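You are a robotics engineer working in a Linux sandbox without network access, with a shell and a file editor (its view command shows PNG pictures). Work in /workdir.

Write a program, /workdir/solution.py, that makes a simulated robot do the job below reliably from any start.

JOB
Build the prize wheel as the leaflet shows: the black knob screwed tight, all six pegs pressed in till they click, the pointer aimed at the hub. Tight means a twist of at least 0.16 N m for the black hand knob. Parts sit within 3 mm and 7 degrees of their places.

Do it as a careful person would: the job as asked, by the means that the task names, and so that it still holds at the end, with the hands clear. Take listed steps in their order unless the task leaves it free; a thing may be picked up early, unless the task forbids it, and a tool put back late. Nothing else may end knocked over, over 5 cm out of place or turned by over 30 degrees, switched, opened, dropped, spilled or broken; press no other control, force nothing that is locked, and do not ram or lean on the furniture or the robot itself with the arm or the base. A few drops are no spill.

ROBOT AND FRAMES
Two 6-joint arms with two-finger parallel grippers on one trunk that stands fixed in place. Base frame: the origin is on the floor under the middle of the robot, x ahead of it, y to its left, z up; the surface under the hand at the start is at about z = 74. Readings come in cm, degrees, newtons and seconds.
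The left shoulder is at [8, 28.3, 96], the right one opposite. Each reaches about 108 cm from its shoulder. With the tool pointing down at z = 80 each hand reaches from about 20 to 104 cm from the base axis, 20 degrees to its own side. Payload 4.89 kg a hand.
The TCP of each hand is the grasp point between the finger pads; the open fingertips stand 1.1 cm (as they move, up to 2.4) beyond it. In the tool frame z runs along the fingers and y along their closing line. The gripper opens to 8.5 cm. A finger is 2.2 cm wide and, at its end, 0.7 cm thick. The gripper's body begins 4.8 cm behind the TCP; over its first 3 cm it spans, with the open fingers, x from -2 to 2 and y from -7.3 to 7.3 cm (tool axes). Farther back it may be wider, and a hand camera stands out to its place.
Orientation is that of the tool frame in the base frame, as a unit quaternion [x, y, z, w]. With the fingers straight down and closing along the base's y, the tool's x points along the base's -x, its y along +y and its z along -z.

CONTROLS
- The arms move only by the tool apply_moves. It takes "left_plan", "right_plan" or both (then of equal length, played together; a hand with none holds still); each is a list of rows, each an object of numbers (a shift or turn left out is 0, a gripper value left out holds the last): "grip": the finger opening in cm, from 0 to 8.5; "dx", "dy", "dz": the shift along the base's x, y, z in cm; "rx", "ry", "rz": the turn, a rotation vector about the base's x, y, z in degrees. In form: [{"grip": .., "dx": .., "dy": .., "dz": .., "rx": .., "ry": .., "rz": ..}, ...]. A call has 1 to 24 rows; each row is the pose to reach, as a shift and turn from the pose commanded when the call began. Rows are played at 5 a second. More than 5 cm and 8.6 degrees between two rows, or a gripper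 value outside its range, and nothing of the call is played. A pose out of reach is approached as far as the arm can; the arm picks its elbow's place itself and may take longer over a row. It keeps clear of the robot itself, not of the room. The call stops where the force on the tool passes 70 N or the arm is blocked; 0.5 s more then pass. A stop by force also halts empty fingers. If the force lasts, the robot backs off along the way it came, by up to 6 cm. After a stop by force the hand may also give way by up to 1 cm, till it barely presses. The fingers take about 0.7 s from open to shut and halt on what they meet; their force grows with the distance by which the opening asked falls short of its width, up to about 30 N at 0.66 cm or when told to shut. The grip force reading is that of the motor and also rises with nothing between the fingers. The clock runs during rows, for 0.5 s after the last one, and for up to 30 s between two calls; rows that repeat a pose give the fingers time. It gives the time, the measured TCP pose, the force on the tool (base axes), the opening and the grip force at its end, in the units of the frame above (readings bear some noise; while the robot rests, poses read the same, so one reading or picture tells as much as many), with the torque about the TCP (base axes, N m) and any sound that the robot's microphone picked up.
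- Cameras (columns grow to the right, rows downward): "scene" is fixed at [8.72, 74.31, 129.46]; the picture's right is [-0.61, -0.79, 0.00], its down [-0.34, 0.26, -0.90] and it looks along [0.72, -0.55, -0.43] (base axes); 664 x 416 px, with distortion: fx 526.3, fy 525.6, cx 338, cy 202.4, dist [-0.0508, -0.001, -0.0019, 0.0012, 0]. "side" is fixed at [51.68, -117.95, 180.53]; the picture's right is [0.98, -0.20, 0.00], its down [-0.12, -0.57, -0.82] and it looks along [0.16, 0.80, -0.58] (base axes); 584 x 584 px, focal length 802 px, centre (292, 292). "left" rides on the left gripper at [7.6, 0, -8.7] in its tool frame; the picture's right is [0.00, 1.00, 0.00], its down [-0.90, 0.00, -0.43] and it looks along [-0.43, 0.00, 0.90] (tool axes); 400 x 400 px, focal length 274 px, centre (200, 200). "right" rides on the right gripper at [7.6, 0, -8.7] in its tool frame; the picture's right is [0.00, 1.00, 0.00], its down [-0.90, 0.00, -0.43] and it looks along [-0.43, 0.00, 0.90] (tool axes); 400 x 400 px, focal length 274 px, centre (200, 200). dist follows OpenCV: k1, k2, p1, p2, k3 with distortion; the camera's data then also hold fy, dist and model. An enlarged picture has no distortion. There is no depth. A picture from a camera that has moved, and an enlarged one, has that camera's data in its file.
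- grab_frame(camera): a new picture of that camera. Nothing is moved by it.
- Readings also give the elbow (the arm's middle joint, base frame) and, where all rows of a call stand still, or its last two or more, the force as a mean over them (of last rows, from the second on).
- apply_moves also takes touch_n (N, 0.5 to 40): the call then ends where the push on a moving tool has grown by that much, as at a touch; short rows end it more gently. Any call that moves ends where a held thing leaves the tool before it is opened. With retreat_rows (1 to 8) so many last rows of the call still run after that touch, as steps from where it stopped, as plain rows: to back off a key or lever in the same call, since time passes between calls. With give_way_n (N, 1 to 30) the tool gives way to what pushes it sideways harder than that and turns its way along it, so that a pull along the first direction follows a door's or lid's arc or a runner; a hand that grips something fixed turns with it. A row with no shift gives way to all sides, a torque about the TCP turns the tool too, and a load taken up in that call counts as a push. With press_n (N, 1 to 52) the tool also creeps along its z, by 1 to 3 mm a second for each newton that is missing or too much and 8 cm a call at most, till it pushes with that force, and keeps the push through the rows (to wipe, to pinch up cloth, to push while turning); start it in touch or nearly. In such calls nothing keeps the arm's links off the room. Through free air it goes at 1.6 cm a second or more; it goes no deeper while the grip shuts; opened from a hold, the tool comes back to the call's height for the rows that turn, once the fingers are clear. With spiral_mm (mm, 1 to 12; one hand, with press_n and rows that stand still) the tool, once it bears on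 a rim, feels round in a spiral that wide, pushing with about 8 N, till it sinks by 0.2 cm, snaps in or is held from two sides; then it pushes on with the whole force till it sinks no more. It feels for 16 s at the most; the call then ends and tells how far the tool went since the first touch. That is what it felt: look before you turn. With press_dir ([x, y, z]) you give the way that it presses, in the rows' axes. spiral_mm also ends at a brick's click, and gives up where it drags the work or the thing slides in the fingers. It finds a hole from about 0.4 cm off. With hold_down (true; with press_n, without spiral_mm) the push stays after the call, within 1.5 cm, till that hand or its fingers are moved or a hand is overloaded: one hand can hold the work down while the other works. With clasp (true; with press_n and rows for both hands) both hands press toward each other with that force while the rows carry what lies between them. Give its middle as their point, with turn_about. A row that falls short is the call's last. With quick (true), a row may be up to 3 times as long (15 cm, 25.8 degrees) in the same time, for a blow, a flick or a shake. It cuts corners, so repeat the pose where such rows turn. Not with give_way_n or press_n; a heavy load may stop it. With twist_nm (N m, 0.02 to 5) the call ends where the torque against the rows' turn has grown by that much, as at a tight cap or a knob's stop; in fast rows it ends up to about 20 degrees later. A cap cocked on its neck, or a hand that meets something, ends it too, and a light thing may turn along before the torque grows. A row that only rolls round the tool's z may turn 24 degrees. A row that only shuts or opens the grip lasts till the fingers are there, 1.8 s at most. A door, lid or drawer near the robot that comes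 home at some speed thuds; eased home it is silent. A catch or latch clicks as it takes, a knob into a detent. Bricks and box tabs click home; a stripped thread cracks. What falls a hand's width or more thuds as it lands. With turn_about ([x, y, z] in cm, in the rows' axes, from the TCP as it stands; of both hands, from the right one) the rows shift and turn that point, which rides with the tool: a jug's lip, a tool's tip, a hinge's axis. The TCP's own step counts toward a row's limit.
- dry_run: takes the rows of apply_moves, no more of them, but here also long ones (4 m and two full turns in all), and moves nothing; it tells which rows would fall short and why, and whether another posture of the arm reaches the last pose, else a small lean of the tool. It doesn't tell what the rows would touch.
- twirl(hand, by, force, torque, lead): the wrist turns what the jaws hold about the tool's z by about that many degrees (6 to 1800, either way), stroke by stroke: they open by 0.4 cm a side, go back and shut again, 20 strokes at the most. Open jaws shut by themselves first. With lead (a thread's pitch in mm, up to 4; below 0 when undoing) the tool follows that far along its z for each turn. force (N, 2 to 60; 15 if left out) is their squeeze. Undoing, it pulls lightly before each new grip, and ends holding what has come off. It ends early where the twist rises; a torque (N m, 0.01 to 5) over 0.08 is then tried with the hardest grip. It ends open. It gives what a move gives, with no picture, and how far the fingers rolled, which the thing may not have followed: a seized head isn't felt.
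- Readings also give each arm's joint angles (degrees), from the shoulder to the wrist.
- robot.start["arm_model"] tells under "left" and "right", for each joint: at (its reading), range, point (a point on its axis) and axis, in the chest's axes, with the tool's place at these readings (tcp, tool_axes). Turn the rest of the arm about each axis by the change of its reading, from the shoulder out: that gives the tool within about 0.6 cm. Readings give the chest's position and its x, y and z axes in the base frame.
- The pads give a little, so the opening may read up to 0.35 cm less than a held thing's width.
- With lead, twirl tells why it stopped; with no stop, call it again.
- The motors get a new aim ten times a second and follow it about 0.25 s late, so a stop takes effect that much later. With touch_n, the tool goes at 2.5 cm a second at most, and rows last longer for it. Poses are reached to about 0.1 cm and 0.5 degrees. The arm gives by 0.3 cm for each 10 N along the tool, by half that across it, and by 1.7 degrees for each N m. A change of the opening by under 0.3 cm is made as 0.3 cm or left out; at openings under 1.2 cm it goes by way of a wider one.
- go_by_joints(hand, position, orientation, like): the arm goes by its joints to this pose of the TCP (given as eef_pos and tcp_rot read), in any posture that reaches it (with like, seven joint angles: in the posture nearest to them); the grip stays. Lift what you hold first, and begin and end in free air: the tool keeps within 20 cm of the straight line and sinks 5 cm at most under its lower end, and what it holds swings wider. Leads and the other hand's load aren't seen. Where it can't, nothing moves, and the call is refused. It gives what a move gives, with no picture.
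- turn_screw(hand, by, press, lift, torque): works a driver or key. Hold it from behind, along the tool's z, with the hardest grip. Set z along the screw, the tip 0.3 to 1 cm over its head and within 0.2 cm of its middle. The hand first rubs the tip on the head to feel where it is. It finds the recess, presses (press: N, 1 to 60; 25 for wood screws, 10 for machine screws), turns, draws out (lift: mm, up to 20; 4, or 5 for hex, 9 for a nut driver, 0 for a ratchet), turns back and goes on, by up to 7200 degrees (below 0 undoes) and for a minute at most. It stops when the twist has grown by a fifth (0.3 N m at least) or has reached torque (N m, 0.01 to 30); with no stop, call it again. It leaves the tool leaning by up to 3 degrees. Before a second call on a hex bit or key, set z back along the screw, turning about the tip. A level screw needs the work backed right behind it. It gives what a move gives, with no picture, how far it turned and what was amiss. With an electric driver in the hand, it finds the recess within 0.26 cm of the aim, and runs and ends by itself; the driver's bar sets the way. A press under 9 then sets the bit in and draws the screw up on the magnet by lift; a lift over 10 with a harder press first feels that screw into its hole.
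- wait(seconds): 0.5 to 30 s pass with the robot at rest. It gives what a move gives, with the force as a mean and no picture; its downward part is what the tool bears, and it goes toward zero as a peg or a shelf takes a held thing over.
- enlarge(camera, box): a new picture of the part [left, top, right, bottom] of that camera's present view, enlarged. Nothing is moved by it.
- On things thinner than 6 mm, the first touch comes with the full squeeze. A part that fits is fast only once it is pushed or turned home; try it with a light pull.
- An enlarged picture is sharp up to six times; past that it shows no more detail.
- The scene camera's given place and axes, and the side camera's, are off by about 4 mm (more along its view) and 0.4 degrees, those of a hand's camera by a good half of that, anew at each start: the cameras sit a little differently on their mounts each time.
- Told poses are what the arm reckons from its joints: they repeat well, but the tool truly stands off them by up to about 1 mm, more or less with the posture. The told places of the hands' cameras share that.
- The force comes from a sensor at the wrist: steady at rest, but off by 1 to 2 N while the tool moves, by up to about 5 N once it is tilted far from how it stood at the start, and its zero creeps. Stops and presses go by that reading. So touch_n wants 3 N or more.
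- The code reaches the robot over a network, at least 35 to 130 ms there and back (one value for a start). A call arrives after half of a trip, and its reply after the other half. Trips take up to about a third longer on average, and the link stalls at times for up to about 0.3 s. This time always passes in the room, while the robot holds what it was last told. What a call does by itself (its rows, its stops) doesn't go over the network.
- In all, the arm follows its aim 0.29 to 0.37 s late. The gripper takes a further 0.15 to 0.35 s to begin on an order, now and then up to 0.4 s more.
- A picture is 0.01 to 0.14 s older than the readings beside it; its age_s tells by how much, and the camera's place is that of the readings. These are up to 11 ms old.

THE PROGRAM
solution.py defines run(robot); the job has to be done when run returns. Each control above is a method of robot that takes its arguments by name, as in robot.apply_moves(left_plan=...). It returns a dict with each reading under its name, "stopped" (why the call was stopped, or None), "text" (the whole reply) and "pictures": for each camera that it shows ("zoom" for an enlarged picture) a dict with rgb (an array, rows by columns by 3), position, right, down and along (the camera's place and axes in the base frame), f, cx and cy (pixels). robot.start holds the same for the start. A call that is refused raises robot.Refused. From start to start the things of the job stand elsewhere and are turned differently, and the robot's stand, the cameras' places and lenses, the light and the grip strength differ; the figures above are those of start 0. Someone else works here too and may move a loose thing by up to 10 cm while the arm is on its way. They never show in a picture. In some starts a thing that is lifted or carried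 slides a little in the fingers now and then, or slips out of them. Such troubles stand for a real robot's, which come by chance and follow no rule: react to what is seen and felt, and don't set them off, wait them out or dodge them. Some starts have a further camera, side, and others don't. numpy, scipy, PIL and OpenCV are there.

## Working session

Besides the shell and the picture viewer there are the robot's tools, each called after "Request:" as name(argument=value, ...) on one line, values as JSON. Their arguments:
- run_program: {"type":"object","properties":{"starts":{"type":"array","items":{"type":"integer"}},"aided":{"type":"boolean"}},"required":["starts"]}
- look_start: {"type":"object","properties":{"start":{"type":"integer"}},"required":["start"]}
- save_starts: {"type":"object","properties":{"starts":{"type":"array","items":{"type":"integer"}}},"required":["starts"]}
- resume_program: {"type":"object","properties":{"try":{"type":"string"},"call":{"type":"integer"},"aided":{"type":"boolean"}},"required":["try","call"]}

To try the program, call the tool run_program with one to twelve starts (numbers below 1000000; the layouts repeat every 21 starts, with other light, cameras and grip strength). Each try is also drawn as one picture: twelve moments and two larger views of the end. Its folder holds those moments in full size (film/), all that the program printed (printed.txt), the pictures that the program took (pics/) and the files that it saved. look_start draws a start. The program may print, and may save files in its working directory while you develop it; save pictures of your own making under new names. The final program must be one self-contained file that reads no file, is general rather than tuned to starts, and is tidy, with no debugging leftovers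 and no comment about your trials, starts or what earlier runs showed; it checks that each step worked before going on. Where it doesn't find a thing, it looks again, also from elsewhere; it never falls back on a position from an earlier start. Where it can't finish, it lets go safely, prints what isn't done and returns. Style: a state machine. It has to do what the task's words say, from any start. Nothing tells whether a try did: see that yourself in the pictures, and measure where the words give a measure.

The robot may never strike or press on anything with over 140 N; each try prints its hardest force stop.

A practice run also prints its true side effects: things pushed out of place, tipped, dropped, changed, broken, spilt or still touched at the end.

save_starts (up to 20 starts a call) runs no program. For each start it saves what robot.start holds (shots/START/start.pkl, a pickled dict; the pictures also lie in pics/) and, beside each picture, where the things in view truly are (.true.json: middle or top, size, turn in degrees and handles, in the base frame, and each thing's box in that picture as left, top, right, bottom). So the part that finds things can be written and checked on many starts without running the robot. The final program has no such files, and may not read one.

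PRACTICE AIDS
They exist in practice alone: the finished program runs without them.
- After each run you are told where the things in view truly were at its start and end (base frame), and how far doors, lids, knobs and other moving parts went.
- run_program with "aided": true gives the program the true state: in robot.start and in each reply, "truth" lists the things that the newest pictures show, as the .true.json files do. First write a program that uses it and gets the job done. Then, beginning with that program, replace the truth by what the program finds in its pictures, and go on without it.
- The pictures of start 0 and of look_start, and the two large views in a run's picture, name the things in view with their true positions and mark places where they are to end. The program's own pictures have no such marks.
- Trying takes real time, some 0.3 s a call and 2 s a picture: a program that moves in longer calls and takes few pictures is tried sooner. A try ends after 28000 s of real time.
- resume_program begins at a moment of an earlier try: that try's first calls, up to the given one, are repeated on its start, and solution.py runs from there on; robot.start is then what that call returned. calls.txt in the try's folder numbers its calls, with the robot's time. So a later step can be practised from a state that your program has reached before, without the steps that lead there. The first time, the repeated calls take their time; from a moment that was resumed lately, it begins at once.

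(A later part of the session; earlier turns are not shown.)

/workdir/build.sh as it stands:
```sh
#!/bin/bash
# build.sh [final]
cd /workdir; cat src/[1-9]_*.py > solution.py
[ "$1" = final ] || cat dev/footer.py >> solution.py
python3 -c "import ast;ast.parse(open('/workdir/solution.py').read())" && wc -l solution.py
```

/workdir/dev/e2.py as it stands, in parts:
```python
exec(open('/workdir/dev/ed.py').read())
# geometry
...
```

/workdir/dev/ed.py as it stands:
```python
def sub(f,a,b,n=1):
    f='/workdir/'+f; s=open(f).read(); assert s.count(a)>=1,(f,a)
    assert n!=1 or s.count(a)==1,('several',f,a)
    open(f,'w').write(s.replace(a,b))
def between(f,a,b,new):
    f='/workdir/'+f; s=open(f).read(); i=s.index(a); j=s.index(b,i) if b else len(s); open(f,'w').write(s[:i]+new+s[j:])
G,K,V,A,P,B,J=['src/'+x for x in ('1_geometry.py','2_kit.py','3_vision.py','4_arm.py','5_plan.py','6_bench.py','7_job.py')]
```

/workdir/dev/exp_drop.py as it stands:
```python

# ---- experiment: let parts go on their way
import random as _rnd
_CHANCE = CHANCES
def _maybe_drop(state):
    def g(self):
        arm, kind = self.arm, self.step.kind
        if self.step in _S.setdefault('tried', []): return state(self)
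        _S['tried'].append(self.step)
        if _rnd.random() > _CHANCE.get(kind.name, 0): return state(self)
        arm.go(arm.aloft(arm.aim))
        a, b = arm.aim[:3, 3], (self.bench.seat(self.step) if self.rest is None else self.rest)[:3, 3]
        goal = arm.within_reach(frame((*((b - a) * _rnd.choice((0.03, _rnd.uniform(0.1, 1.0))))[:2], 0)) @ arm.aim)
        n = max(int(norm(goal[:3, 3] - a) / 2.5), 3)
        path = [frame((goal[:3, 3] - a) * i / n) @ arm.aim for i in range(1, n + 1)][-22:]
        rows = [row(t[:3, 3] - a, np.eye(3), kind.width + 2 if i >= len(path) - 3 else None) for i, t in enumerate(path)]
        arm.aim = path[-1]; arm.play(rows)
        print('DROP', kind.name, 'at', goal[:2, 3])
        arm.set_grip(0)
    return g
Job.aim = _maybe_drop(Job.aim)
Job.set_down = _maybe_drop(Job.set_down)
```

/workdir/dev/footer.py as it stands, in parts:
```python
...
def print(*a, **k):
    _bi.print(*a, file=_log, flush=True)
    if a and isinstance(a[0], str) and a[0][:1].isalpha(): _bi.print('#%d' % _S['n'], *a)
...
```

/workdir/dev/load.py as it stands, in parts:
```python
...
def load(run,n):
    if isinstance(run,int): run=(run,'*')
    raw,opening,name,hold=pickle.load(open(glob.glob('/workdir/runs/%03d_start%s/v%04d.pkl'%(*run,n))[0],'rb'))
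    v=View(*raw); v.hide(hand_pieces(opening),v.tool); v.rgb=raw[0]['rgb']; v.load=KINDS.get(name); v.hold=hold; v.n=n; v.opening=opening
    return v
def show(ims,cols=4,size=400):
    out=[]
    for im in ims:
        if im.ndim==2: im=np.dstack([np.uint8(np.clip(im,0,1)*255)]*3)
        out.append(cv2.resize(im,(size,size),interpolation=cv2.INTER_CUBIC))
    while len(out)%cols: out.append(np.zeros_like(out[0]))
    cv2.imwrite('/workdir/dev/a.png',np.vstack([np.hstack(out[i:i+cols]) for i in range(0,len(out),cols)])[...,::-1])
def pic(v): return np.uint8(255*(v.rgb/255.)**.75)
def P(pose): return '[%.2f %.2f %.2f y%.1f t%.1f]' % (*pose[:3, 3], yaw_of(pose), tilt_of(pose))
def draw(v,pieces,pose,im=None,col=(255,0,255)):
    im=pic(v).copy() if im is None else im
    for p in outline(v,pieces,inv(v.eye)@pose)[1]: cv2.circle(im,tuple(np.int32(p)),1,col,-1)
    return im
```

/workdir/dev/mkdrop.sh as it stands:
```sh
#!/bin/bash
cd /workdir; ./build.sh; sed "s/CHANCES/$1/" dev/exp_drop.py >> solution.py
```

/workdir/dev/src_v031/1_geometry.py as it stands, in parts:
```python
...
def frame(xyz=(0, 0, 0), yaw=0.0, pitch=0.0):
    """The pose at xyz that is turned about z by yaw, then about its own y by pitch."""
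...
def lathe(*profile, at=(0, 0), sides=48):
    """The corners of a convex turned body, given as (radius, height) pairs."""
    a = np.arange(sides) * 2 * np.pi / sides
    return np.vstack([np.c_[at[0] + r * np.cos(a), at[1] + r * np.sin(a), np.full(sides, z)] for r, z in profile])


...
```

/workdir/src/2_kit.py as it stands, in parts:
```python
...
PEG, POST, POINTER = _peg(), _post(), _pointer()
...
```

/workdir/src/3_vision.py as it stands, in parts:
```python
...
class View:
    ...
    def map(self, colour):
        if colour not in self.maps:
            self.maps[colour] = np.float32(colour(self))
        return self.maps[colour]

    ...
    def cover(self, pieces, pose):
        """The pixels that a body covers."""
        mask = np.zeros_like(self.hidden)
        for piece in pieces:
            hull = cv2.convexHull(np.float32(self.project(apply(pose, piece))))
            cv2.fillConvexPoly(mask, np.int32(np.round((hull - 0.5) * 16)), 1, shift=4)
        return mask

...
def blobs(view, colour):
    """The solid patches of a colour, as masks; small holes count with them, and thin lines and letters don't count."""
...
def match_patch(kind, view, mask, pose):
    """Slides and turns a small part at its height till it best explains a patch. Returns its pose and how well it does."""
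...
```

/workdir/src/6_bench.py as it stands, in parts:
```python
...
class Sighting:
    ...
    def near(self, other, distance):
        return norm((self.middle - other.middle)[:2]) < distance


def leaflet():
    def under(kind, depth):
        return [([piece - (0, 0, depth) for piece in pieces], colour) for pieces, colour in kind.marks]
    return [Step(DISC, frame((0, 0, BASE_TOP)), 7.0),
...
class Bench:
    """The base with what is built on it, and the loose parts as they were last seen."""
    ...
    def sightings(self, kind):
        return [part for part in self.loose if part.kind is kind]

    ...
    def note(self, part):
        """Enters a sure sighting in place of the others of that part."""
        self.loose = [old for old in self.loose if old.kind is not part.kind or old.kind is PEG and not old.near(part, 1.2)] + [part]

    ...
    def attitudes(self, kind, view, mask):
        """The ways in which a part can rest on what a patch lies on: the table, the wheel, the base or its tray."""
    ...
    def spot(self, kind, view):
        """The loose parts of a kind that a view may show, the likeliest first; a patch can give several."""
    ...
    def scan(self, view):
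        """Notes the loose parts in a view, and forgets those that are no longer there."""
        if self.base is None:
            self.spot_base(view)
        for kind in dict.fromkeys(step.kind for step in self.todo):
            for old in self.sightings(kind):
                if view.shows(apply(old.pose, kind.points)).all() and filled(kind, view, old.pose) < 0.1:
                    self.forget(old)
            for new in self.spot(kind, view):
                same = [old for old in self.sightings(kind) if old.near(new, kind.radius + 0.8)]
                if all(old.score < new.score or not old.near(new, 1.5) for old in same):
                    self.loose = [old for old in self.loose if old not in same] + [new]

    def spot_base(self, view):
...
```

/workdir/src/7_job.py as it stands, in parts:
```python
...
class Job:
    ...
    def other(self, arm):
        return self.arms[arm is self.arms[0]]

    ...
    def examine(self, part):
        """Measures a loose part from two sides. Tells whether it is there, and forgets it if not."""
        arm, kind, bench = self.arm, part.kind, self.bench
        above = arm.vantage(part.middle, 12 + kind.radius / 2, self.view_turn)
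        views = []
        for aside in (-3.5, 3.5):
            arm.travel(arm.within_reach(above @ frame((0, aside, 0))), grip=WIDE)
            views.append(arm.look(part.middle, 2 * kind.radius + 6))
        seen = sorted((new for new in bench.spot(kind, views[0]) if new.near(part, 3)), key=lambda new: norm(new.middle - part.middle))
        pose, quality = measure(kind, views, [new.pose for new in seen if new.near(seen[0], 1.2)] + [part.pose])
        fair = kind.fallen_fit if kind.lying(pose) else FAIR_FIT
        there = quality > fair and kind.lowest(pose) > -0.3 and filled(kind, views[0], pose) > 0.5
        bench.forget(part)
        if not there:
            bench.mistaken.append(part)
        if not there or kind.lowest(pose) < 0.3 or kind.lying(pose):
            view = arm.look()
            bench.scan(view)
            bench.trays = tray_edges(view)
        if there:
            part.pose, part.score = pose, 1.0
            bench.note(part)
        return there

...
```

```bash
cd /workdir; cat > /tmp/t.py <<'E'
exec(open('/workdir/dev/load.py').read())
ims=[]
for n in (448,499,543,609):
    v=load((36,67),n); b=Bench()
    ims+=[draw(v,POST.solid,frame((76.92,-9.74,1.0),71.2,90)),v.map(beech)*(1-.5*v.hidden)]
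    for mask in blobs(v,beech):
        for pose in b.attitudes(POST,v,mask):
            p,s=match_patch(POST,v,mask,pose); print(n,mask.sum(),P(p),'%.2f'%s)
show(ims,4,360)
E
python3 /tmp/t.py
```

```text
448 15920 [77.43 -9.39 1.40 y0.0 t0.0] 0.58
448 15920 [76.84 -9.74 1.00 y70.0 t90.0] 0.88
499 15420 [77.32 -9.37 1.40 y0.0 t0.0] 0.59
499 15420 [76.82 -9.72 1.00 y70.0 t90.0] 0.89
543 17247 [76.76 -9.06 1.40 y60.0 t0.0] 0.59
543 17247 [76.90 -9.74 1.00 y70.0 t90.0] 0.95
609 15906 [77.79 -9.08 1.40 y40.0 t0.0] 0.63
609 15906 [76.77 -10.12 1.00 y70.0 t90.0] 0.75
609 2034 [78.57 -6.84 1.40 y0.0 t0.0] 0.17
609 2034 [76.80 -6.67 1.00 y0.0 t90.0] 0.12
```

View /workdir/dev/a.png

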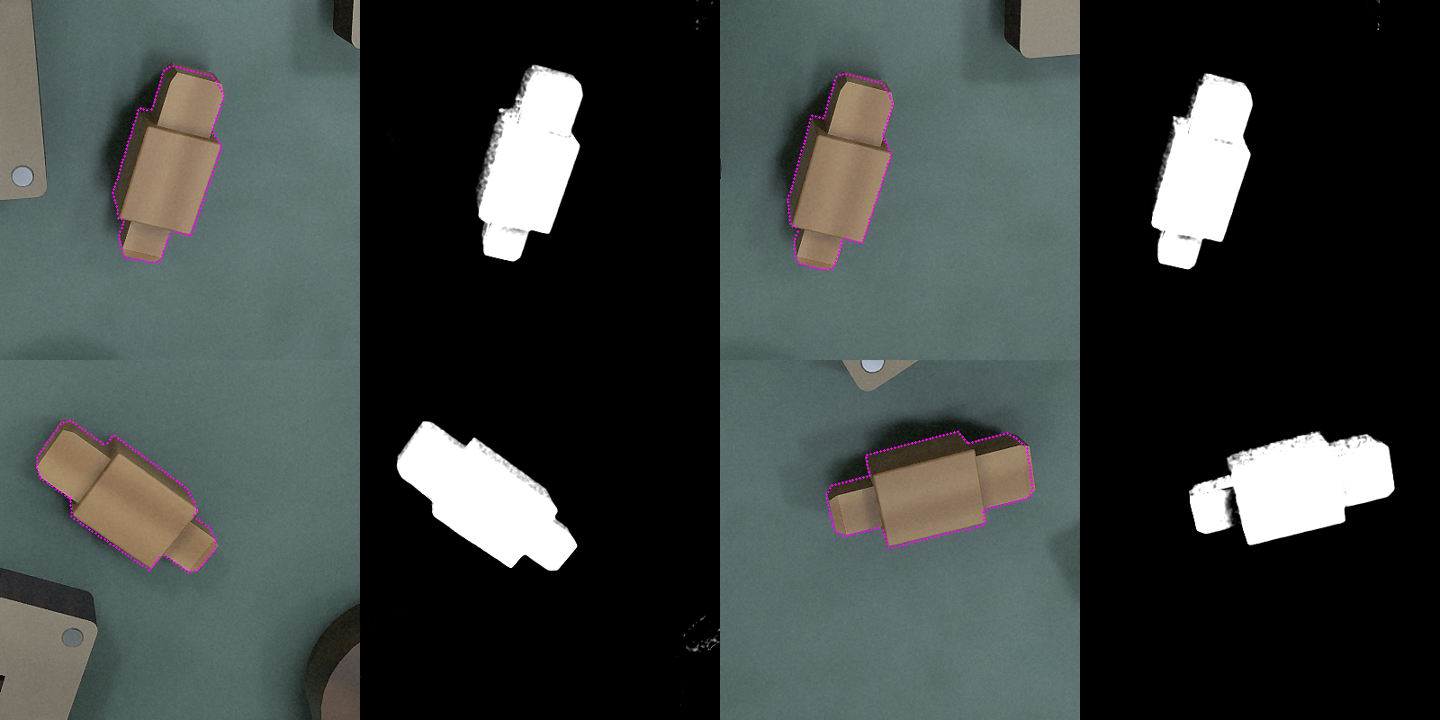

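```bash
cd /workdir; cat > /tmp/e.py <<'E'
exec(open('/workdir/dev/ed.py').read())
sub(B,'''        return norm((self.middle - other.middle)[:2]) < distance
''','''        return norm((self.middle - other.middle)[:2]) < distance

    def same(self, other):
        """Whether two sightings can only be of one part; the kit has several of none but the pegs."""
        return self.kind is other.kind and (self.kind is not PEG or self.near(other, 1.2))
''')
sub(B,'''[old for old in self.loose if old.kind is not part.kind or old.kind is PEG and not old.near(part, 1.2)] + [part]''','''[old for old in self.loose if not old.same(part)] + [part]''')
sub(B,'''            for new in self.spot(kind, view):
                same = [old for old in self.sightings(kind) if old.near(new, kind.radius + 0.8)]
                if all(old.score < new.score or not old.near(new, 1.5) for old in same):
                    self.loose = [old for old in self.loose if old not in same] + [new]
''','''            found = self.spot(kind, view)
            for new in found:
                rivals = [old for old in self.sightings(kind) if old.near(new, kind.radius + 0.8)]
                if not any(old.score >= new.score and (old in found or old.near(new, 1.5)) for old in rivals):
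                    self.loose = [old for old in self.loose if old not in rivals] + [new]
''')
sub(J,'''if new.near(seen[0], 1.2)]''','''if new.same(seen[0])]''')
E
python3 /tmp/e.py; sed -i 's/if new.near(seen\[0\], 1.2)\]/if new.same(seen[0])]/' /tmp/t.py; dev/mkdrop.sh "dict(disc=.2,wheel=.2,washer=.6,knob=.5,peg=.25,post=1,pointer=.7)"
```

```text
1866 solution.py
```

Request:
run_program(starts=[60,69,70,71,72,73,74,75])

```text
start 60: the program ran to its end; ended at 1022 s after 503 calls; force stops 0; side effects: none; picture: runs/037_start60/film.png
truly, at the start (base frame, cm): walnut wheel base middle [86.0, 13.9, 77.6], turned -5.0 degrees; white bearing disc middle [70.1, 30.7, 74.4], turned -58.0 degrees; rainbow wheel middle [87.8, 41.1, 75.4], turned -113.0 degrees; thick brass washer middle [88.5, -11.5, 76.3], turned -90.0 degrees; square pointer post middle [88.5, -1.3, 77.3], turned -90.0 degrees; red pointer middle [88.1, -6.5, 76.6], turned 0.0 degrees; white wheel peg middle [71.2, -3.4, 76.2], turned -90.0 degrees; white wheel peg middle [75.8, -3.4, 76.2], turned -90.0 degrees; white wheel peg middle [71.2, -8.0, 76.2], turned -90.0 degrees; white wheel peg middle [75.8, -8.0, 76.2], turned -90.0 degrees; white wheel peg middle [71.2, -12.6, 76.2], turned -90.0 degrees; white wheel peg middle [75.8, -12.6, 76.2], turned -90.0 degrees; black hand knob middle [65.6, 7.1, 75.3], turned -10.0 degrees
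truly, at the end (base frame, cm): walnut wheel base middle [86.0, 13.9, 77.6], turned -8.0 degrees; white bearing disc middle [84.1, 14.1, 76.4], turned -65.0 degrees; rainbow wheel middle [84.1, 14.1, 78.2], turned -8.0 degrees; thick brass washer middle [84.1, 14.1, 79.8], turned -5.0 degrees; square pointer post middle [95.2, 12.7, 77.2], turned -97.0 degrees; red pointer middle [94.8, 12.7, 79.1], turned -7.0 degrees; white wheel peg middle [88.6, 20.0, 78.4], turned -67.0 degrees; white wheel peg middle [79.6, 8.2, 78.4], turned -83.0 degrees; white wheel peg middle [76.8, 15.1, 78.4], turned -69.0 degrees; white wheel peg middle [86.9, 7.3, 78.4], turned -69.0 degrees; white wheel peg middle [91.4, 13.1, 78.4], turned -68.0 degrees; white wheel peg middle [81.3, 20.9, 78.4], turned -68.0 degrees; black hand knob middle [84.1, 14.1, 81.5], turned -1.0 degrees; gold ball finial middle [68.5, 67.0, 75.1], turned -90.0 degrees; gold ball finial middle [68.5, 72.5, 75.1], turned -90.0 degrees
#97 DROP washer at [87.75 -7.71]
#98 aim: the washer slipped out of the fingers
#144 DROP knob at [66.1   7.31]
#145 aim: the knob slipped out of the fingers
#379 DROP post at [93.89 10.2 ]
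#380 aim: the post slipped out of the fingers
#473 DROP pointer at [92.18  4.19]
#474 aim: the pointer slipped out of the fingers
#503 the prize wheel is built

start 69: the program ran to its end; ended at 1125 s after 525 calls; force stops 0; side effects: none; picture: runs/037_start69/film.png
truly, at the start (base frame, cm): walnut wheel base middle [80.9, 7.5, 77.6], turned -70.0 degrees; white bearing disc middle [63.1, 7.8, 74.4], turned -5.0 degrees; rainbow wheel middle [75.9, 35.2, 75.4], turned -99.0 degrees; thick brass washer middle [83.7, -26.6, 76.3], turned 88.0 degrees; square pointer post middle [83.5, -16.3, 77.3], turned -90.0 degrees; red pointer middle [83.1, -21.5, 76.6], turned 0.0 degrees; white wheel peg middle [66.2, -18.4, 76.2], turned -90.0 degrees; white wheel peg middle [70.8, -18.4, 76.2], turned -90.0 degrees; white wheel peg middle [66.2, -23.0, 76.2], turned -90.0 degrees; white wheel peg middle [70.8, -23.0, 76.2], turned -90.0 degrees; white wheel peg middle [66.2, -27.6, 76.2], turned -90.0 degrees; white wheel peg middle [70.8, -27.6, 76.2], turned -90.0 degrees; black hand knob middle [64.6, -11.5, 75.3], turned 131.0 degrees
truly, at the end (base frame, cm): walnut wheel base middle [80.9, 7.4, 77.6], turned -70.0 degrees; white bearing disc middle [80.3, 9.2, 76.4], turned 0.0 degrees; rainbow wheel middle [80.3, 9.2, 78.2], turned -70.0 degrees; thick brass washer middle [80.3, 9.2, 79.8], turned -161.0 degrees; square pointer post middle [84.1, -1.4, 77.2], turned -70.0 degrees; red pointer middle [83.9, -1.1, 79.1], turned -71.0 degrees; white wheel peg middle [85.0, 14.9, 78.4], turned -55.0 degrees; white wheel peg middle [73.0, 10.4, 78.4], turned 4.0 degrees; white wheel peg middle [87.6, 7.9, 78.5], turned -85.0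 degrees; white wheel peg middle [82.9, 2.2, 78.4], turned -71.0 degrees; white wheel peg middle [75.6, 3.5, 78.4], turned -70.0 degrees; white wheel peg middle [77.7, 16.1, 78.4], turned -69.0 degrees; black hand knob middle [80.2, 9.2, 81.5], turned 178.0 degrees; gold ball finial middle [63.5, 52.0, 75.1], turned -90.0 degrees; gold ball finial middle [63.5, 57.5, 75.1], turned -90.0 degrees; candy chalkboard middle [63.5, 66.3, 78.4], turned -90.0 degrees
#227 DROP peg at [81.63 -0.69]
#228 aim: the peg slipped out of the fingers
#349 DROP peg at [ 71.01 -17.37]
#350 aim: the peg slipped out of the fingers
#442 DROP post at [ 83.5  -15.83]
#443 aim: the post slipped out of the fingers
#493 DROP pointer at [ 84.   -21.16]
#494 aim: the pointer slipped out of the fingers
#525 the prize wheel is built

start 70: the program ran to its end; ended at 1388 s after 742 calls; force stops 0; side effects: none; picture: runs/037_start70/film.png
truly, at the start (base frame, cm): walnut wheel base middle [80.5, -1.0, 77.6], turned -96.0 degrees; white bearing disc middle [74.6, 37.6, 74.4], turned -179.0 degrees; rainbow wheel middle [91.2, 30.7, 75.4], turned -140.0 degrees; thick brass washer middle [88.5, -26.5, 76.3], turned -90.0 degrees; square pointer post middle [88.5, -16.3, 77.3], turned -90.0 degrees; red pointer middle [88.1, -21.5, 76.6], turned 0.0 degrees; white wheel peg middle [71.2, -18.4, 76.2], turned -90.0 degrees; white wheel peg middle [75.8, -18.4, 76.2], turned -90.0 degrees; white wheel peg middle [71.2, -23.0, 76.2], turned -90.0 degrees; white wheel peg middle [75.8, -23.0, 76.2], turned -90.0 degrees; white wheel peg middle [71.2, -27.6, 76.2], turned -90.0 degrees; white wheel peg middle [75.8, -27.6, 76.2], turned -90.0 degrees; black hand knob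 middle [65.0, -5.4, 75.3], turned -46.0 degrees
truly, at the end (base frame, cm): walnut wheel base middle [80.3, -1.0, 77.6], turned -97.0 degrees; white bearing disc middle [80.6, 0.9, 76.4], turned 146.0 degrees; rainbow wheel middle [80.6, 0.8, 78.2], turned -92.0 degrees; thick brass washer middle [80.6, 0.8, 79.8], turned -122.0 degrees; square pointer post middle [79.2, -10.2, 77.2], turned 83.0 degrees; red pointer middle [79.3, -9.9, 79.1], turned -97.0 degrees; white wheel peg middle [74.3, 4.8, 78.4], turned -52.0 degrees; white wheel peg middle [87.1, 4.3, 78.4], turned -78.0 degrees; white wheel peg middle [86.8, -3.1, 78.5], turned -79.0 degrees; white wheel peg middle [80.2, -6.5, 78.4], turned -64.0 degrees; white wheel peg middle [74.0, -2.6, 78.4], turned -2.0 degrees; white wheel peg middle [80.9, 8.2, 78.5], turned -47.0 degrees; black hand knob middle [80.6, 0.9, 81.5], turned -30.0 degrees; gold ball finial middle [68.5, 52.0, 75.1], turned -90.0 degrees; orange candy cup middle [77.5, 55.0, 75.7], turned -90.0 degrees; teal candy cup middle [77.5, 63.0, 75.7], turned -90.0 degrees
#74 DROP wheel at [90.91 29.87]
#75 aim: the wheel slipped out of the fingers
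#138 DROP knob at [65.48 -5.27]
#139 aim: the knob slipped out of the fingers
#273 DROP peg at [ 71.7 -17.7]
#274 aim: the peg slipped out of the fingers
#322 DROP peg at [ 74.01 -20.58]
#323 aim: the peg slipped out of the fingers
#537 find: the peg is nowhere to be seen
#564 DROP peg at [73.9   1.76]
#565 aim: the peg slipped out of the fingers
#640 DROP post at [ 88.26 -16.13]
#641 aim: the post slipped out of the fingers
#709 DROP pointer at [ 88.68 -21.34]
#710 aim: the pointer slipped out of the fingers
#742 the prize wheel is built

start 71: the program ran to its end; ended at 1000 s after 471 calls; force stops 0; side effects: none; picture: runs/037_start71/film.png
truly, at the start (base frame, cm): walnut wheel base middle [89.5, 21.3, 77.6], turned -80.0 degrees; white bearing disc middle [71.4, 18.0, 74.4], turned 125.0 degrees; rainbow wheel middle [84.5, 49.1, 75.4], turned 56.0 degrees; thick brass washer middle [93.1, -14.3, 76.3], turned 127.0 degrees; square pointer post middle [93.5, -1.3, 77.3], turned -90.0 degrees; red pointer middle [93.5, -5.6, 76.6], turned -3.0 degrees; white wheel peg middle [76.2, -3.4, 76.2], turned -90.0 degrees; white wheel peg middle [80.8, -3.4, 76.2], turned -90.0 degrees; white wheel peg middle [76.2, -8.0, 76.2], turned -90.0 degrees; white wheel peg middle [80.8, -8.0, 76.2], turned -90.0 degrees; white wheel peg middle [76.2, -12.6, 76.2], turned -90.0 degrees; white wheel peg middle [80.8, -12.6, 76.2], turned -90.0 degrees; black hand knob middle [84.2, 2.4, 75.3], turned 13.0 degrees; gold ball finial middle [73.5, 67.0, 75.1], turned -90.0 degrees
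truly, at the end (base frame, cm): walnut wheel base middle [89.5, 21.4, 77.6], turned -81.0 degrees; white bearing disc middle [89.2, 23.3, 76.4], turned 133.0 degrees; rainbow wheel middle [89.2, 23.3, 78.2], turned -80.0 degrees; thick brass washer middle [89.2, 23.3, 79.8], turned 151.0 degrees; square pointer post middle [90.9, 12.2, 77.2], turned 99.0 degrees; red pointer middle [90.9, 12.6, 79.1], turned -81.0 degrees; white wheel peg middle [94.9, 28.0, 78.4], turned -69.0 degrees; white wheel peg middle [88.0, 30.6, 78.4], turned -53.0 degrees; white wheel peg middle [90.4, 16.0, 78.4], turned -70.0 degrees; white wheel peg middle [83.5, 18.6, 78.4], turned -70.0 degrees; white wheel peg middle [96.2, 20.7, 78.4], turned -68.0 degrees; white wheel peg middle [82.3, 25.9, 78.5], turned -80.0 degrees; black hand knob middle [89.2, 23.3, 81.5], turned -17.0 degrees; gold ball finial middle [73.5, 67.0, 75.1], turned -90.0 degrees
#331 DROP peg at [81.52  9.04]
#332 aim: the peg slipped out of the fingers
#374 DROP post at [92.41  1.96]
#375 aim: the post slipped out of the fingers
#471 the prize wheel is built

start 72: the program ran to its end; ended at 1228 s after 593 calls; force stops 0; side effects: none; picture: runs/037_start72/film.png
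truly, at the start (base frame, cm): walnut wheel base middle [88.2, 5.8, 77.6], turned -95.0 degrees; white bearing disc middle [70.6, 33.2, 74.4], turned 50.0 degrees; rainbow wheel middle [88.8, 34.8, 75.4], turned -151.0 degrees; thick brass washer middle [88.5, -21.5, 76.3], turned -90.0 degrees; square pointer post middle [88.5, -11.3, 77.3], turned -90.0 degrees; red pointer middle [88.1, -16.5, 76.6], turned 0.0 degrees; white wheel peg middle [71.2, -13.4, 76.2], turned -90.0 degrees; white wheel peg middle [75.8, -13.4, 76.2], turned -90.0 degrees; white wheel peg middle [71.2, -18.0, 76.2], turned -90.0 degrees; white wheel peg middle [75.8, -18.0, 76.2], turned -90.0 degrees; white wheel peg middle [71.2, -22.6, 76.2], turned -90.0 degrees; white wheel peg middle [75.8, -22.6, 76.2], turned -90.0 degrees; black hand knob middle [68.6, 1.2, 75.3], turned 158.0 degrees
truly, at the end (base frame, cm): walnut wheel base middle [88.2, 5.9, 77.6], turned -96.0 degrees; white bearing disc middle [88.4, 7.8, 76.4], turned 34.0 degrees; rainbow wheel middle [88.4, 7.8, 78.2], turned -94.0 degrees; thick brass washer middle [88.4, 7.8, 79.8], turned -108.0 degrees; square pointer post middle [87.3, -3.3, 77.2], turned 85.0 degrees; red pointer middle [87.3, -3.0, 79.1], turned -95.0 degrees; white wheel peg middle [87.9, 0.4, 78.4], turned -64.0 degrees; white wheel peg middle [82.2, 11.9, 78.4], turned 41.0 degrees; white wheel peg middle [95.0, 11.1, 78.4], turned -63.0 degrees; white wheel peg middle [88.9, 15.2, 78.4], turned -64.0 degrees; white wheel peg middle [94.6, 3.7, 78.5], turned -65.0 degrees; white wheel peg middle [81.8, 4.5, 78.4], turned -63.0 degrees; black hand knob middle [88.4, 7.8, 81.5], turned 155.0 degrees; gold ball finial middle [68.5,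 57.0, 75.1], turned -90.0 degrees; orange candy cup middle [77.5, 60.0, 75.7], turned -90.0 degrees
#99 DROP washer at [ 88.39 -20.75]
#100 aim: the washer slipped out of the fingers
#144 DROP knob at [69.2   1.43]
#145 aim: the knob slipped out of the fingers
#296 DROP peg at [ 76.07 -12.93]
#297 aim: the peg slipped out of the fingers
#335 press: the peg has fallen out of its hole
#492 DROP post at [87.3  -3.45]
#493 aim: the post slipped out of the fingers
#560 DROP pointer at [ 88.71 -14.54]
#561 aim: the pointer slipped out of the fingers
#593 the prize wheel is built

start 73: the program ran to its end; ended at 868 s after 418 calls; force stops 0; side effects: none; picture: runs/037_start73/film.png
truly, at the start (base frame, cm): walnut wheel base middle [83.4, 14.1, 77.6], turned 14.0 degrees; white bearing disc middle [68.9, 42.3, 74.4], turned -13.0 degrees; rainbow wheel middle [84.0, 38.9, 75.4], turned 81.0 degrees; thick brass washer middle [88.5, -11.5, 76.3], turned -90.0 degrees; square pointer post middle [88.5, -1.3, 77.3], turned -90.0 degrees; red pointer middle [88.2, -6.2, 76.6], turned -2.0 degrees; white wheel peg middle [71.2, -3.4, 76.2], turned -90.0 degrees; white wheel peg middle [75.8, -3.4, 76.2], turned -90.0 degrees; white wheel peg middle [71.2, -8.0, 76.2], turned -90.0 degrees; white wheel peg middle [75.8, -8.0, 76.2], turned -90.0 degrees; white wheel peg middle [71.2, -12.6, 76.2], turned -90.0 degrees; white wheel peg middle [75.8, -12.6, 76.2], turned -90.0 degrees; black hand knob middle [63.7, 5.8, 75.3], turned -144.0 degrees
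truly, at the end (base frame, cm): walnut wheel base middle [83.4, 14.1, 77.6], turned 14.0 degrees; white bearing disc middle [81.5, 13.6, 76.4], turned -43.0 degrees; rainbow wheel middle [81.6, 13.6, 78.2], turned 14.0 degrees; thick brass washer middle [83.5, 7.5, 78.0], turned -90.0 degrees; square pointer post middle [88.5, -1.3, 77.3], turned -90.0 degrees; red pointer middle [88.2, -6.2, 76.6], turned -2.0 degrees; white wheel peg middle [71.2, -3.4, 76.2], turned -90.0 degrees; white wheel peg middle [75.8, -3.4, 76.2], turned -90.0 degrees; white wheel peg middle [71.2, -8.0, 76.2], turned -90.0 degrees; white wheel peg middle [75.8, -8.0, 76.2], turned -90.0 degrees; white wheel peg middle [71.2, -12.6, 76.2], turned -90.0 degrees; white wheel peg middle [75.8, -12.6, 76.2], turned -90.0 degrees; black hand knob middle [63.7, 5.8, 75.3], turned -144.0 degrees; gold ball finial middle [68.5, 67.0, 75.1], turned -90.0 degrees; gold ball finial middle [68.5, 72.5, 75.1], turned -90.0 degrees
#83 DROP wheel at [81.53 13.92]
#84 aim: the wheel slipped out of the fingers
#124 DROP washer at [82.21 11.01]
#125 aim: the washer slipped out of the fingers
#198 find: the washer is nowhere to be seen
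#270 find: the washer is nowhere to be seen
#345 find: the washer is nowhere to be seen
#417 find: the washer is nowhere to be seen
#418 not done: washer, knob, peg, peg, peg, peg, peg, peg, post, pointer

start 74: the program ran to its end; ended at 1366 s after 643 calls; force stops 0; side effects: none; picture: runs/037_start74/film.png
truly, at the start (base frame, cm): walnut wheel base middle [90.3, 20.7, 77.6], turned -95.0 degrees; white bearing disc middle [71.7, 25.0, 74.4], turned -13.0 degrees; rainbow wheel middle [91.0, 51.9, 75.4], turned -28.0 degrees; thick brass washer middle [93.5, -11.5, 76.3], turned -90.0 degrees; square pointer post middle [93.5, -1.3, 77.3], turned -90.0 degrees; red pointer middle [93.1, -6.9, 76.6], turned 4.0 degrees; white wheel peg middle [76.2, -3.4, 76.2], turned -90.0 degrees; white wheel peg middle [80.8, -3.4, 76.2], turned -90.0 degrees; white wheel peg middle [76.2, -8.0, 76.2], turned -90.0 degrees; white wheel peg middle [80.8, -8.0, 76.2], turned -90.0 degrees; white wheel peg middle [76.2, -12.6, 76.2], turned -90.0 degrees; white wheel peg middle [80.8, -12.6, 76.2], turned -90.0 degrees; black hand knob middle [69.0, 4.4, 75.3], turned -15.0 degrees; gold ball finial middle [73.5, 67.0, 75.1], turned -90.0 degrees; orange candy cup middle [82.5, 70.0, 75.7], turned -90.0 degrees; gold ball finial middle [73.5, 72.5, 75.1], turned -90.0 degrees
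truly, at the end (base frame, cm): walnut wheel base middle [90.2, 20.6, 77.6], turned -99.0 degrees; white bearing disc middle [90.5, 22.5, 76.4], turned -21.0 degrees; rainbow wheel middle [90.5, 22.5, 78.2], turned -98.0 degrees; thick brass washer middle [90.5, 22.5, 79.8], turned -113.0 degrees; square pointer post middle [88.8, 11.5, 77.2], turned 82.0 degrees; red pointer middle [88.8, 11.8, 79.1], turned -99.0 degrees; white wheel peg middle [89.5, 15.2, 78.4], turned -54.0 degrees; white wheel peg middle [97.4, 25.3, 78.4], turned -52.0 degrees; white wheel peg middle [91.5, 29.8, 78.4], turned -128.0 degrees; white wheel peg middle [83.7, 19.7, 78.4], turned -54.0 degrees; white wheel peg middle [96.3, 18.0, 78.4], turned -69.0 degrees; white wheel peg middle [84.7, 27.0, 78.4], turned -67.0 degrees; black hand knob middle [90.5, 22.5, 81.5], turned 91.0 degrees; gold ball finial middle [73.5, 67.0, 75.1], turned -90.0 degrees
#74 DROP wheel at [90.57 29.86]
#75 aim: the wheel slipped out of the fingers
#159 DROP knob at [73.2   7.93]
#160 aim: the knob slipped out of the fingers
#375 DROP peg at [84.41 12.1 ]
#376 aim: the peg slipped out of the fingers
#464 DROP post at [92.82 -0.9 ]
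#465 aim: the post slipped out of the fingers
#513 pick: the fingers did not get hold of the post
#586 DROP pointer at [93.32 -6.78]
#587 aim: the pointer slipped out of the fingers
#643 the prize wheel is built

start 75: the program ran to its end; ended at 1053 s after 537 calls; force stops 0; side effects: none; picture: runs/037_start75/film.png
truly, at the start (base frame, cm): walnut wheel base middle [86.3, 19.0, 77.6], turned -83.0 degrees; white bearing disc middle [69.2, 18.9, 74.4], turned -126.0 degrees; rainbow wheel middle [85.6, 51.1, 75.4], turned -43.0 degrees; thick brass washer middle [88.5, -11.5, 76.3], turned -90.0 degrees; square pointer post middle [88.5, -1.3, 77.3], turned -90.0 degrees; red pointer middle [88.0, -6.9, 76.6], turned 1.0 degrees; white wheel peg middle [71.2, -3.4, 76.2], turned -90.0 degrees; white wheel peg middle [75.8, -3.4, 76.2], turned -90.0 degrees; white wheel peg middle [71.2, -8.0, 76.2], turned -90.0 degrees; white wheel peg middle [75.8, -8.0, 76.2], turned -90.0 degrees; white wheel peg middle [71.2, -12.6, 76.2], turned -90.0 degrees; white wheel peg middle [75.8, -12.6, 76.2], turned -90.0 degrees; black hand knob middle [70.9, 10.3, 75.3], turned -14.0 degrees; gold ball finial middle [68.5, 67.0, 75.1], turned -90.0 degrees
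truly, at the end (base frame, cm): walnut wheel base middle [86.2, 19.0, 77.6], turned -87.0 degrees; white bearing disc middle [86.1, 20.8, 76.4], turned -123.0 degrees; rainbow wheel middle [86.1, 20.9, 78.2], turned -88.0 degrees; thick brass washer middle [86.1, 20.9, 79.8], turned -42.0 degrees; square pointer post middle [86.7, 9.7, 77.2], turned -177.0 degrees; red pointer middle [86.7, 10.1, 79.1], turned -87.0 degrees; white wheel peg middle [92.3, 24.8, 78.4], turned 15.0 degrees; white wheel peg middle [85.8, 28.3, 78.4], turned -57.0 degrees; white wheel peg middle [86.4, 13.5, 78.4], turned -74.0 degrees; white wheel peg middle [79.6, 24.3, 78.5], turned -163.0 degrees; white wheel peg middle [92.7, 17.4, 78.4], turned -53.0 degrees; white wheel peg middle [79.9, 16.9, 78.4], turned -74.0 degrees; black hand knob middle [86.1, 20.9, 81.5], turned -19.0 degrees; gold ball finial middle [68.5, 67.0, 75.1], turned -90.0 degrees; gold ball finial middle [68.5, 72.5, 75.1], turned -90.0 degrees
#74 DROP wheel at [85.64 50.19]
#75 aim: the wheel slipped out of the fingers
#88 pick: the wheel is not where it was
#148 DROP knob at [71.37 10.61]
#149 aim: the knob slipped out of the fingers
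#281 aim: the peg slipped out of the fingers
#304 aim: the peg slipped out of the fingers
#366 DROP peg at [78.38  1.46]
#367 aim: the peg slipped out of the fingers
#474 DROP post at [87.19  5.65]
#475 aim: the post slipped out of the fingers
#537 the prize wheel is built
```

```bash
cd /workdir; sed -n '/DROP washer/,$p' runs/037_start73/log.txt | grep -v "^   #\|^        ->" | head -50; ls runs/037_start73/v01[2-5]*.pkl
```

```text
DROP washer at [82.21 11.01]
aim: the washer slipped out of the fingers
== recover washer  cpu 20
      fit v130 painted q0.99 [ 0.03 -0.03  0.    0.   -0.   -0.  ]
      fit v130 off_cloth q1.00 [ 0.06 -0.07  0.    0.   -0.   -0.01]
      fit v130 off_cloth q1.00 [ 0.06 -0.07  0.    0.   -0.   -1.66]
== choose washer  cpu 26
== find washer  cpu 26
      measure v162 washer 2 guesses -> [68.58 74.07 -3.59 y-0.0 t0.0] q0.51
   chose [68.71 73.26 0.00 y0.0 t0.0] 0.62 of ['69,68,-0.0:0.60']
== find washer  cpu 35
      measure v167 washer 2 guesses -> [68.72 68.60 -3.55 y-0.0 t0.0] q0.53
   chose [68.73 67.62 -0.00 y0.0 t0.0] 0.60 of []
== find washer  cpu 36
find: the washer is nowhere to be seen
== recover washer  cpu 47
      fit v204 painted q0.96 [-0.   -0.02  0.    0.   -0.   -0.  ]
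      fit v204 off_cloth q1.00 [-0.   -0.02  0.    0.   -0.   -0.03]
      fit v204 off_cloth q1.00 [-0.   -0.02  0.    0.   -0.   -1.68]
== choose washer  cpu 50
== find washer  cpu 50
      measure v235 washer 2 guesses -> [68.72 72.73 -0.28 y1.4 t19.1] q0.49
   chose [68.75 73.28 0.00 y0.0 t0.0] 0.62 of ['69,67,0.0:0.61']
== find washer  cpu 61
      measure v240 washer 2 guesses -> [68.75 67.27 -0.34 y1.0 t17.4] q0.51
   chose [68.77 66.79 0.00 y0.0 t0.0] 0.61 of []
== find washer  cpu 62
find: the washer is nowhere to be seen
== recover washer  cpu 73
      fit v276 painted q0.94 [ 0.02  0.02  0.    0.   -0.    0.  ]
      fit v276 off_cloth q1.00 [ 0.02  0.02  0.    0.   -0.    0.02]
      fit v276 off_cloth q1.00 [ 0.02  0.02  0.    0.   -0.   -1.67]
== choose washer  cpu 77
== find washer  cpu 77
      measure v309 washer 2 guesses -> [66.94 73.44 -3.59 y0.0 t0.0] q0.51
   chose [68.74 73.32 0.00 y0.0 t0.0] 0.62 of ['69,68,0.0:0.60']
== find washer  cpu 89
      measure v314 washer 2 guesses -> [67.14 67.97 -3.44 y0.0 t0.0] q0.45
   chose [68.75 67.67 0.00 y0.0 t0.0] 0.60 of []
== find washer  cpu 90
find: the washer is nowhere to be seen
== recover washer  cpu 100
      fit v351 painted q0.97 [-0.03 -0.01  0.    0.   -0.   -0.  ]
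      fit v351 off_cloth q1.00 [-0.04 -0.    0.    0.   -0.   -0.03]
      fit v351 off_cloth q1.00 [-0.04 -0.    0.    0.   -0.   -1.7 ]
== choose washer  cpu 103
== find washer  cpu 103
      measure v382 washer 2 guesses -> [68.56 72.77 0.79 y-3.8 t28.9] q0.46
   chose [68.73 73.30 0.00 y0.0 t0.0] 0.63 of ['69,67,0.0:0.62']
== find washer  cpu 114
runs/037_start73/v0128.pkl
runs/037_start73/v0130.pkl
runs/037_start73/v0132.pkl
runs/037_start73/v0133.pkl
runs/037_start73/v0134.pkl
runs/037_start73/v0135.pkl
runs/037_start73/v0139.pkl
runs/037_start73/v0142.pkl
runs/037_start73/v0145.pkl
runs/037_start73/v0147.pkl
runs/037_start73/v0149.pkl
runs/037_start73/v0152.pkl
runs/037_start73/v0154.pkl
runs/037_start73/v0157.pkl
runs/037_start73/v0159.pkl
```

```bash
cd /workdir; cat > /tmp/t.py <<'E'
exec(open('/workdir/dev/load.py').read())
ims=[]
for n in (130,132,133,134,135):
    v=load((37,73),n)
    ims+=[pic(v),v.map(brass)*(1-.5*v.hidden)]
    pose=frame((83.5,7.5,3.8)); 
    ring=(v.cover([lathe((1.25,0.5))],pose)>0)&(v.cover([lathe((0.85,0.5))],pose)==0)&(v.hidden==0)
    out=(v.cover([lathe((2.2,0.))],pose)>0)&(v.cover([lathe((1.8,0.))],pose)==0)&(v.hidden==0)
    if ring.any():
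        for name,c in (('washer',ring),('round',out)): print(n,name,'red',np.percentile(v.red[c],[5,50,95]),'blue',np.percentile(v.blue[c],[5,50,95]),'light',np.percentile(v.light[c],[5,50,95]))
show(ims,4,360)
E
python3 /tmp/t.py
```

```text
130 washer red [0.49 0.51 0.62] blue [-1.16 -1.07 -0.92] light [-0.01  0.03  0.12]
130 round red [0.41 0.78 0.81] blue [-0.8  -0.69 -0.  ] light [0.48 0.61 0.68]
133 washer red [0.45 0.48 0.49] blue [-0.94 -0.9  -0.88] light [0.37 0.51 0.69]
133 round red [0.34 0.73 0.76] blue [-0.55 -0.46  0.05] light [0.68 0.73 0.86]
134 washer red [0.46 0.48 0.49] blue [-0.98 -0.93 -0.9 ] light [0.21 0.35 0.54]
134 round red [0.48 0.74 0.77] blue [-0.59 -0.5  -0.09] light [0.53 0.58 0.69]
```

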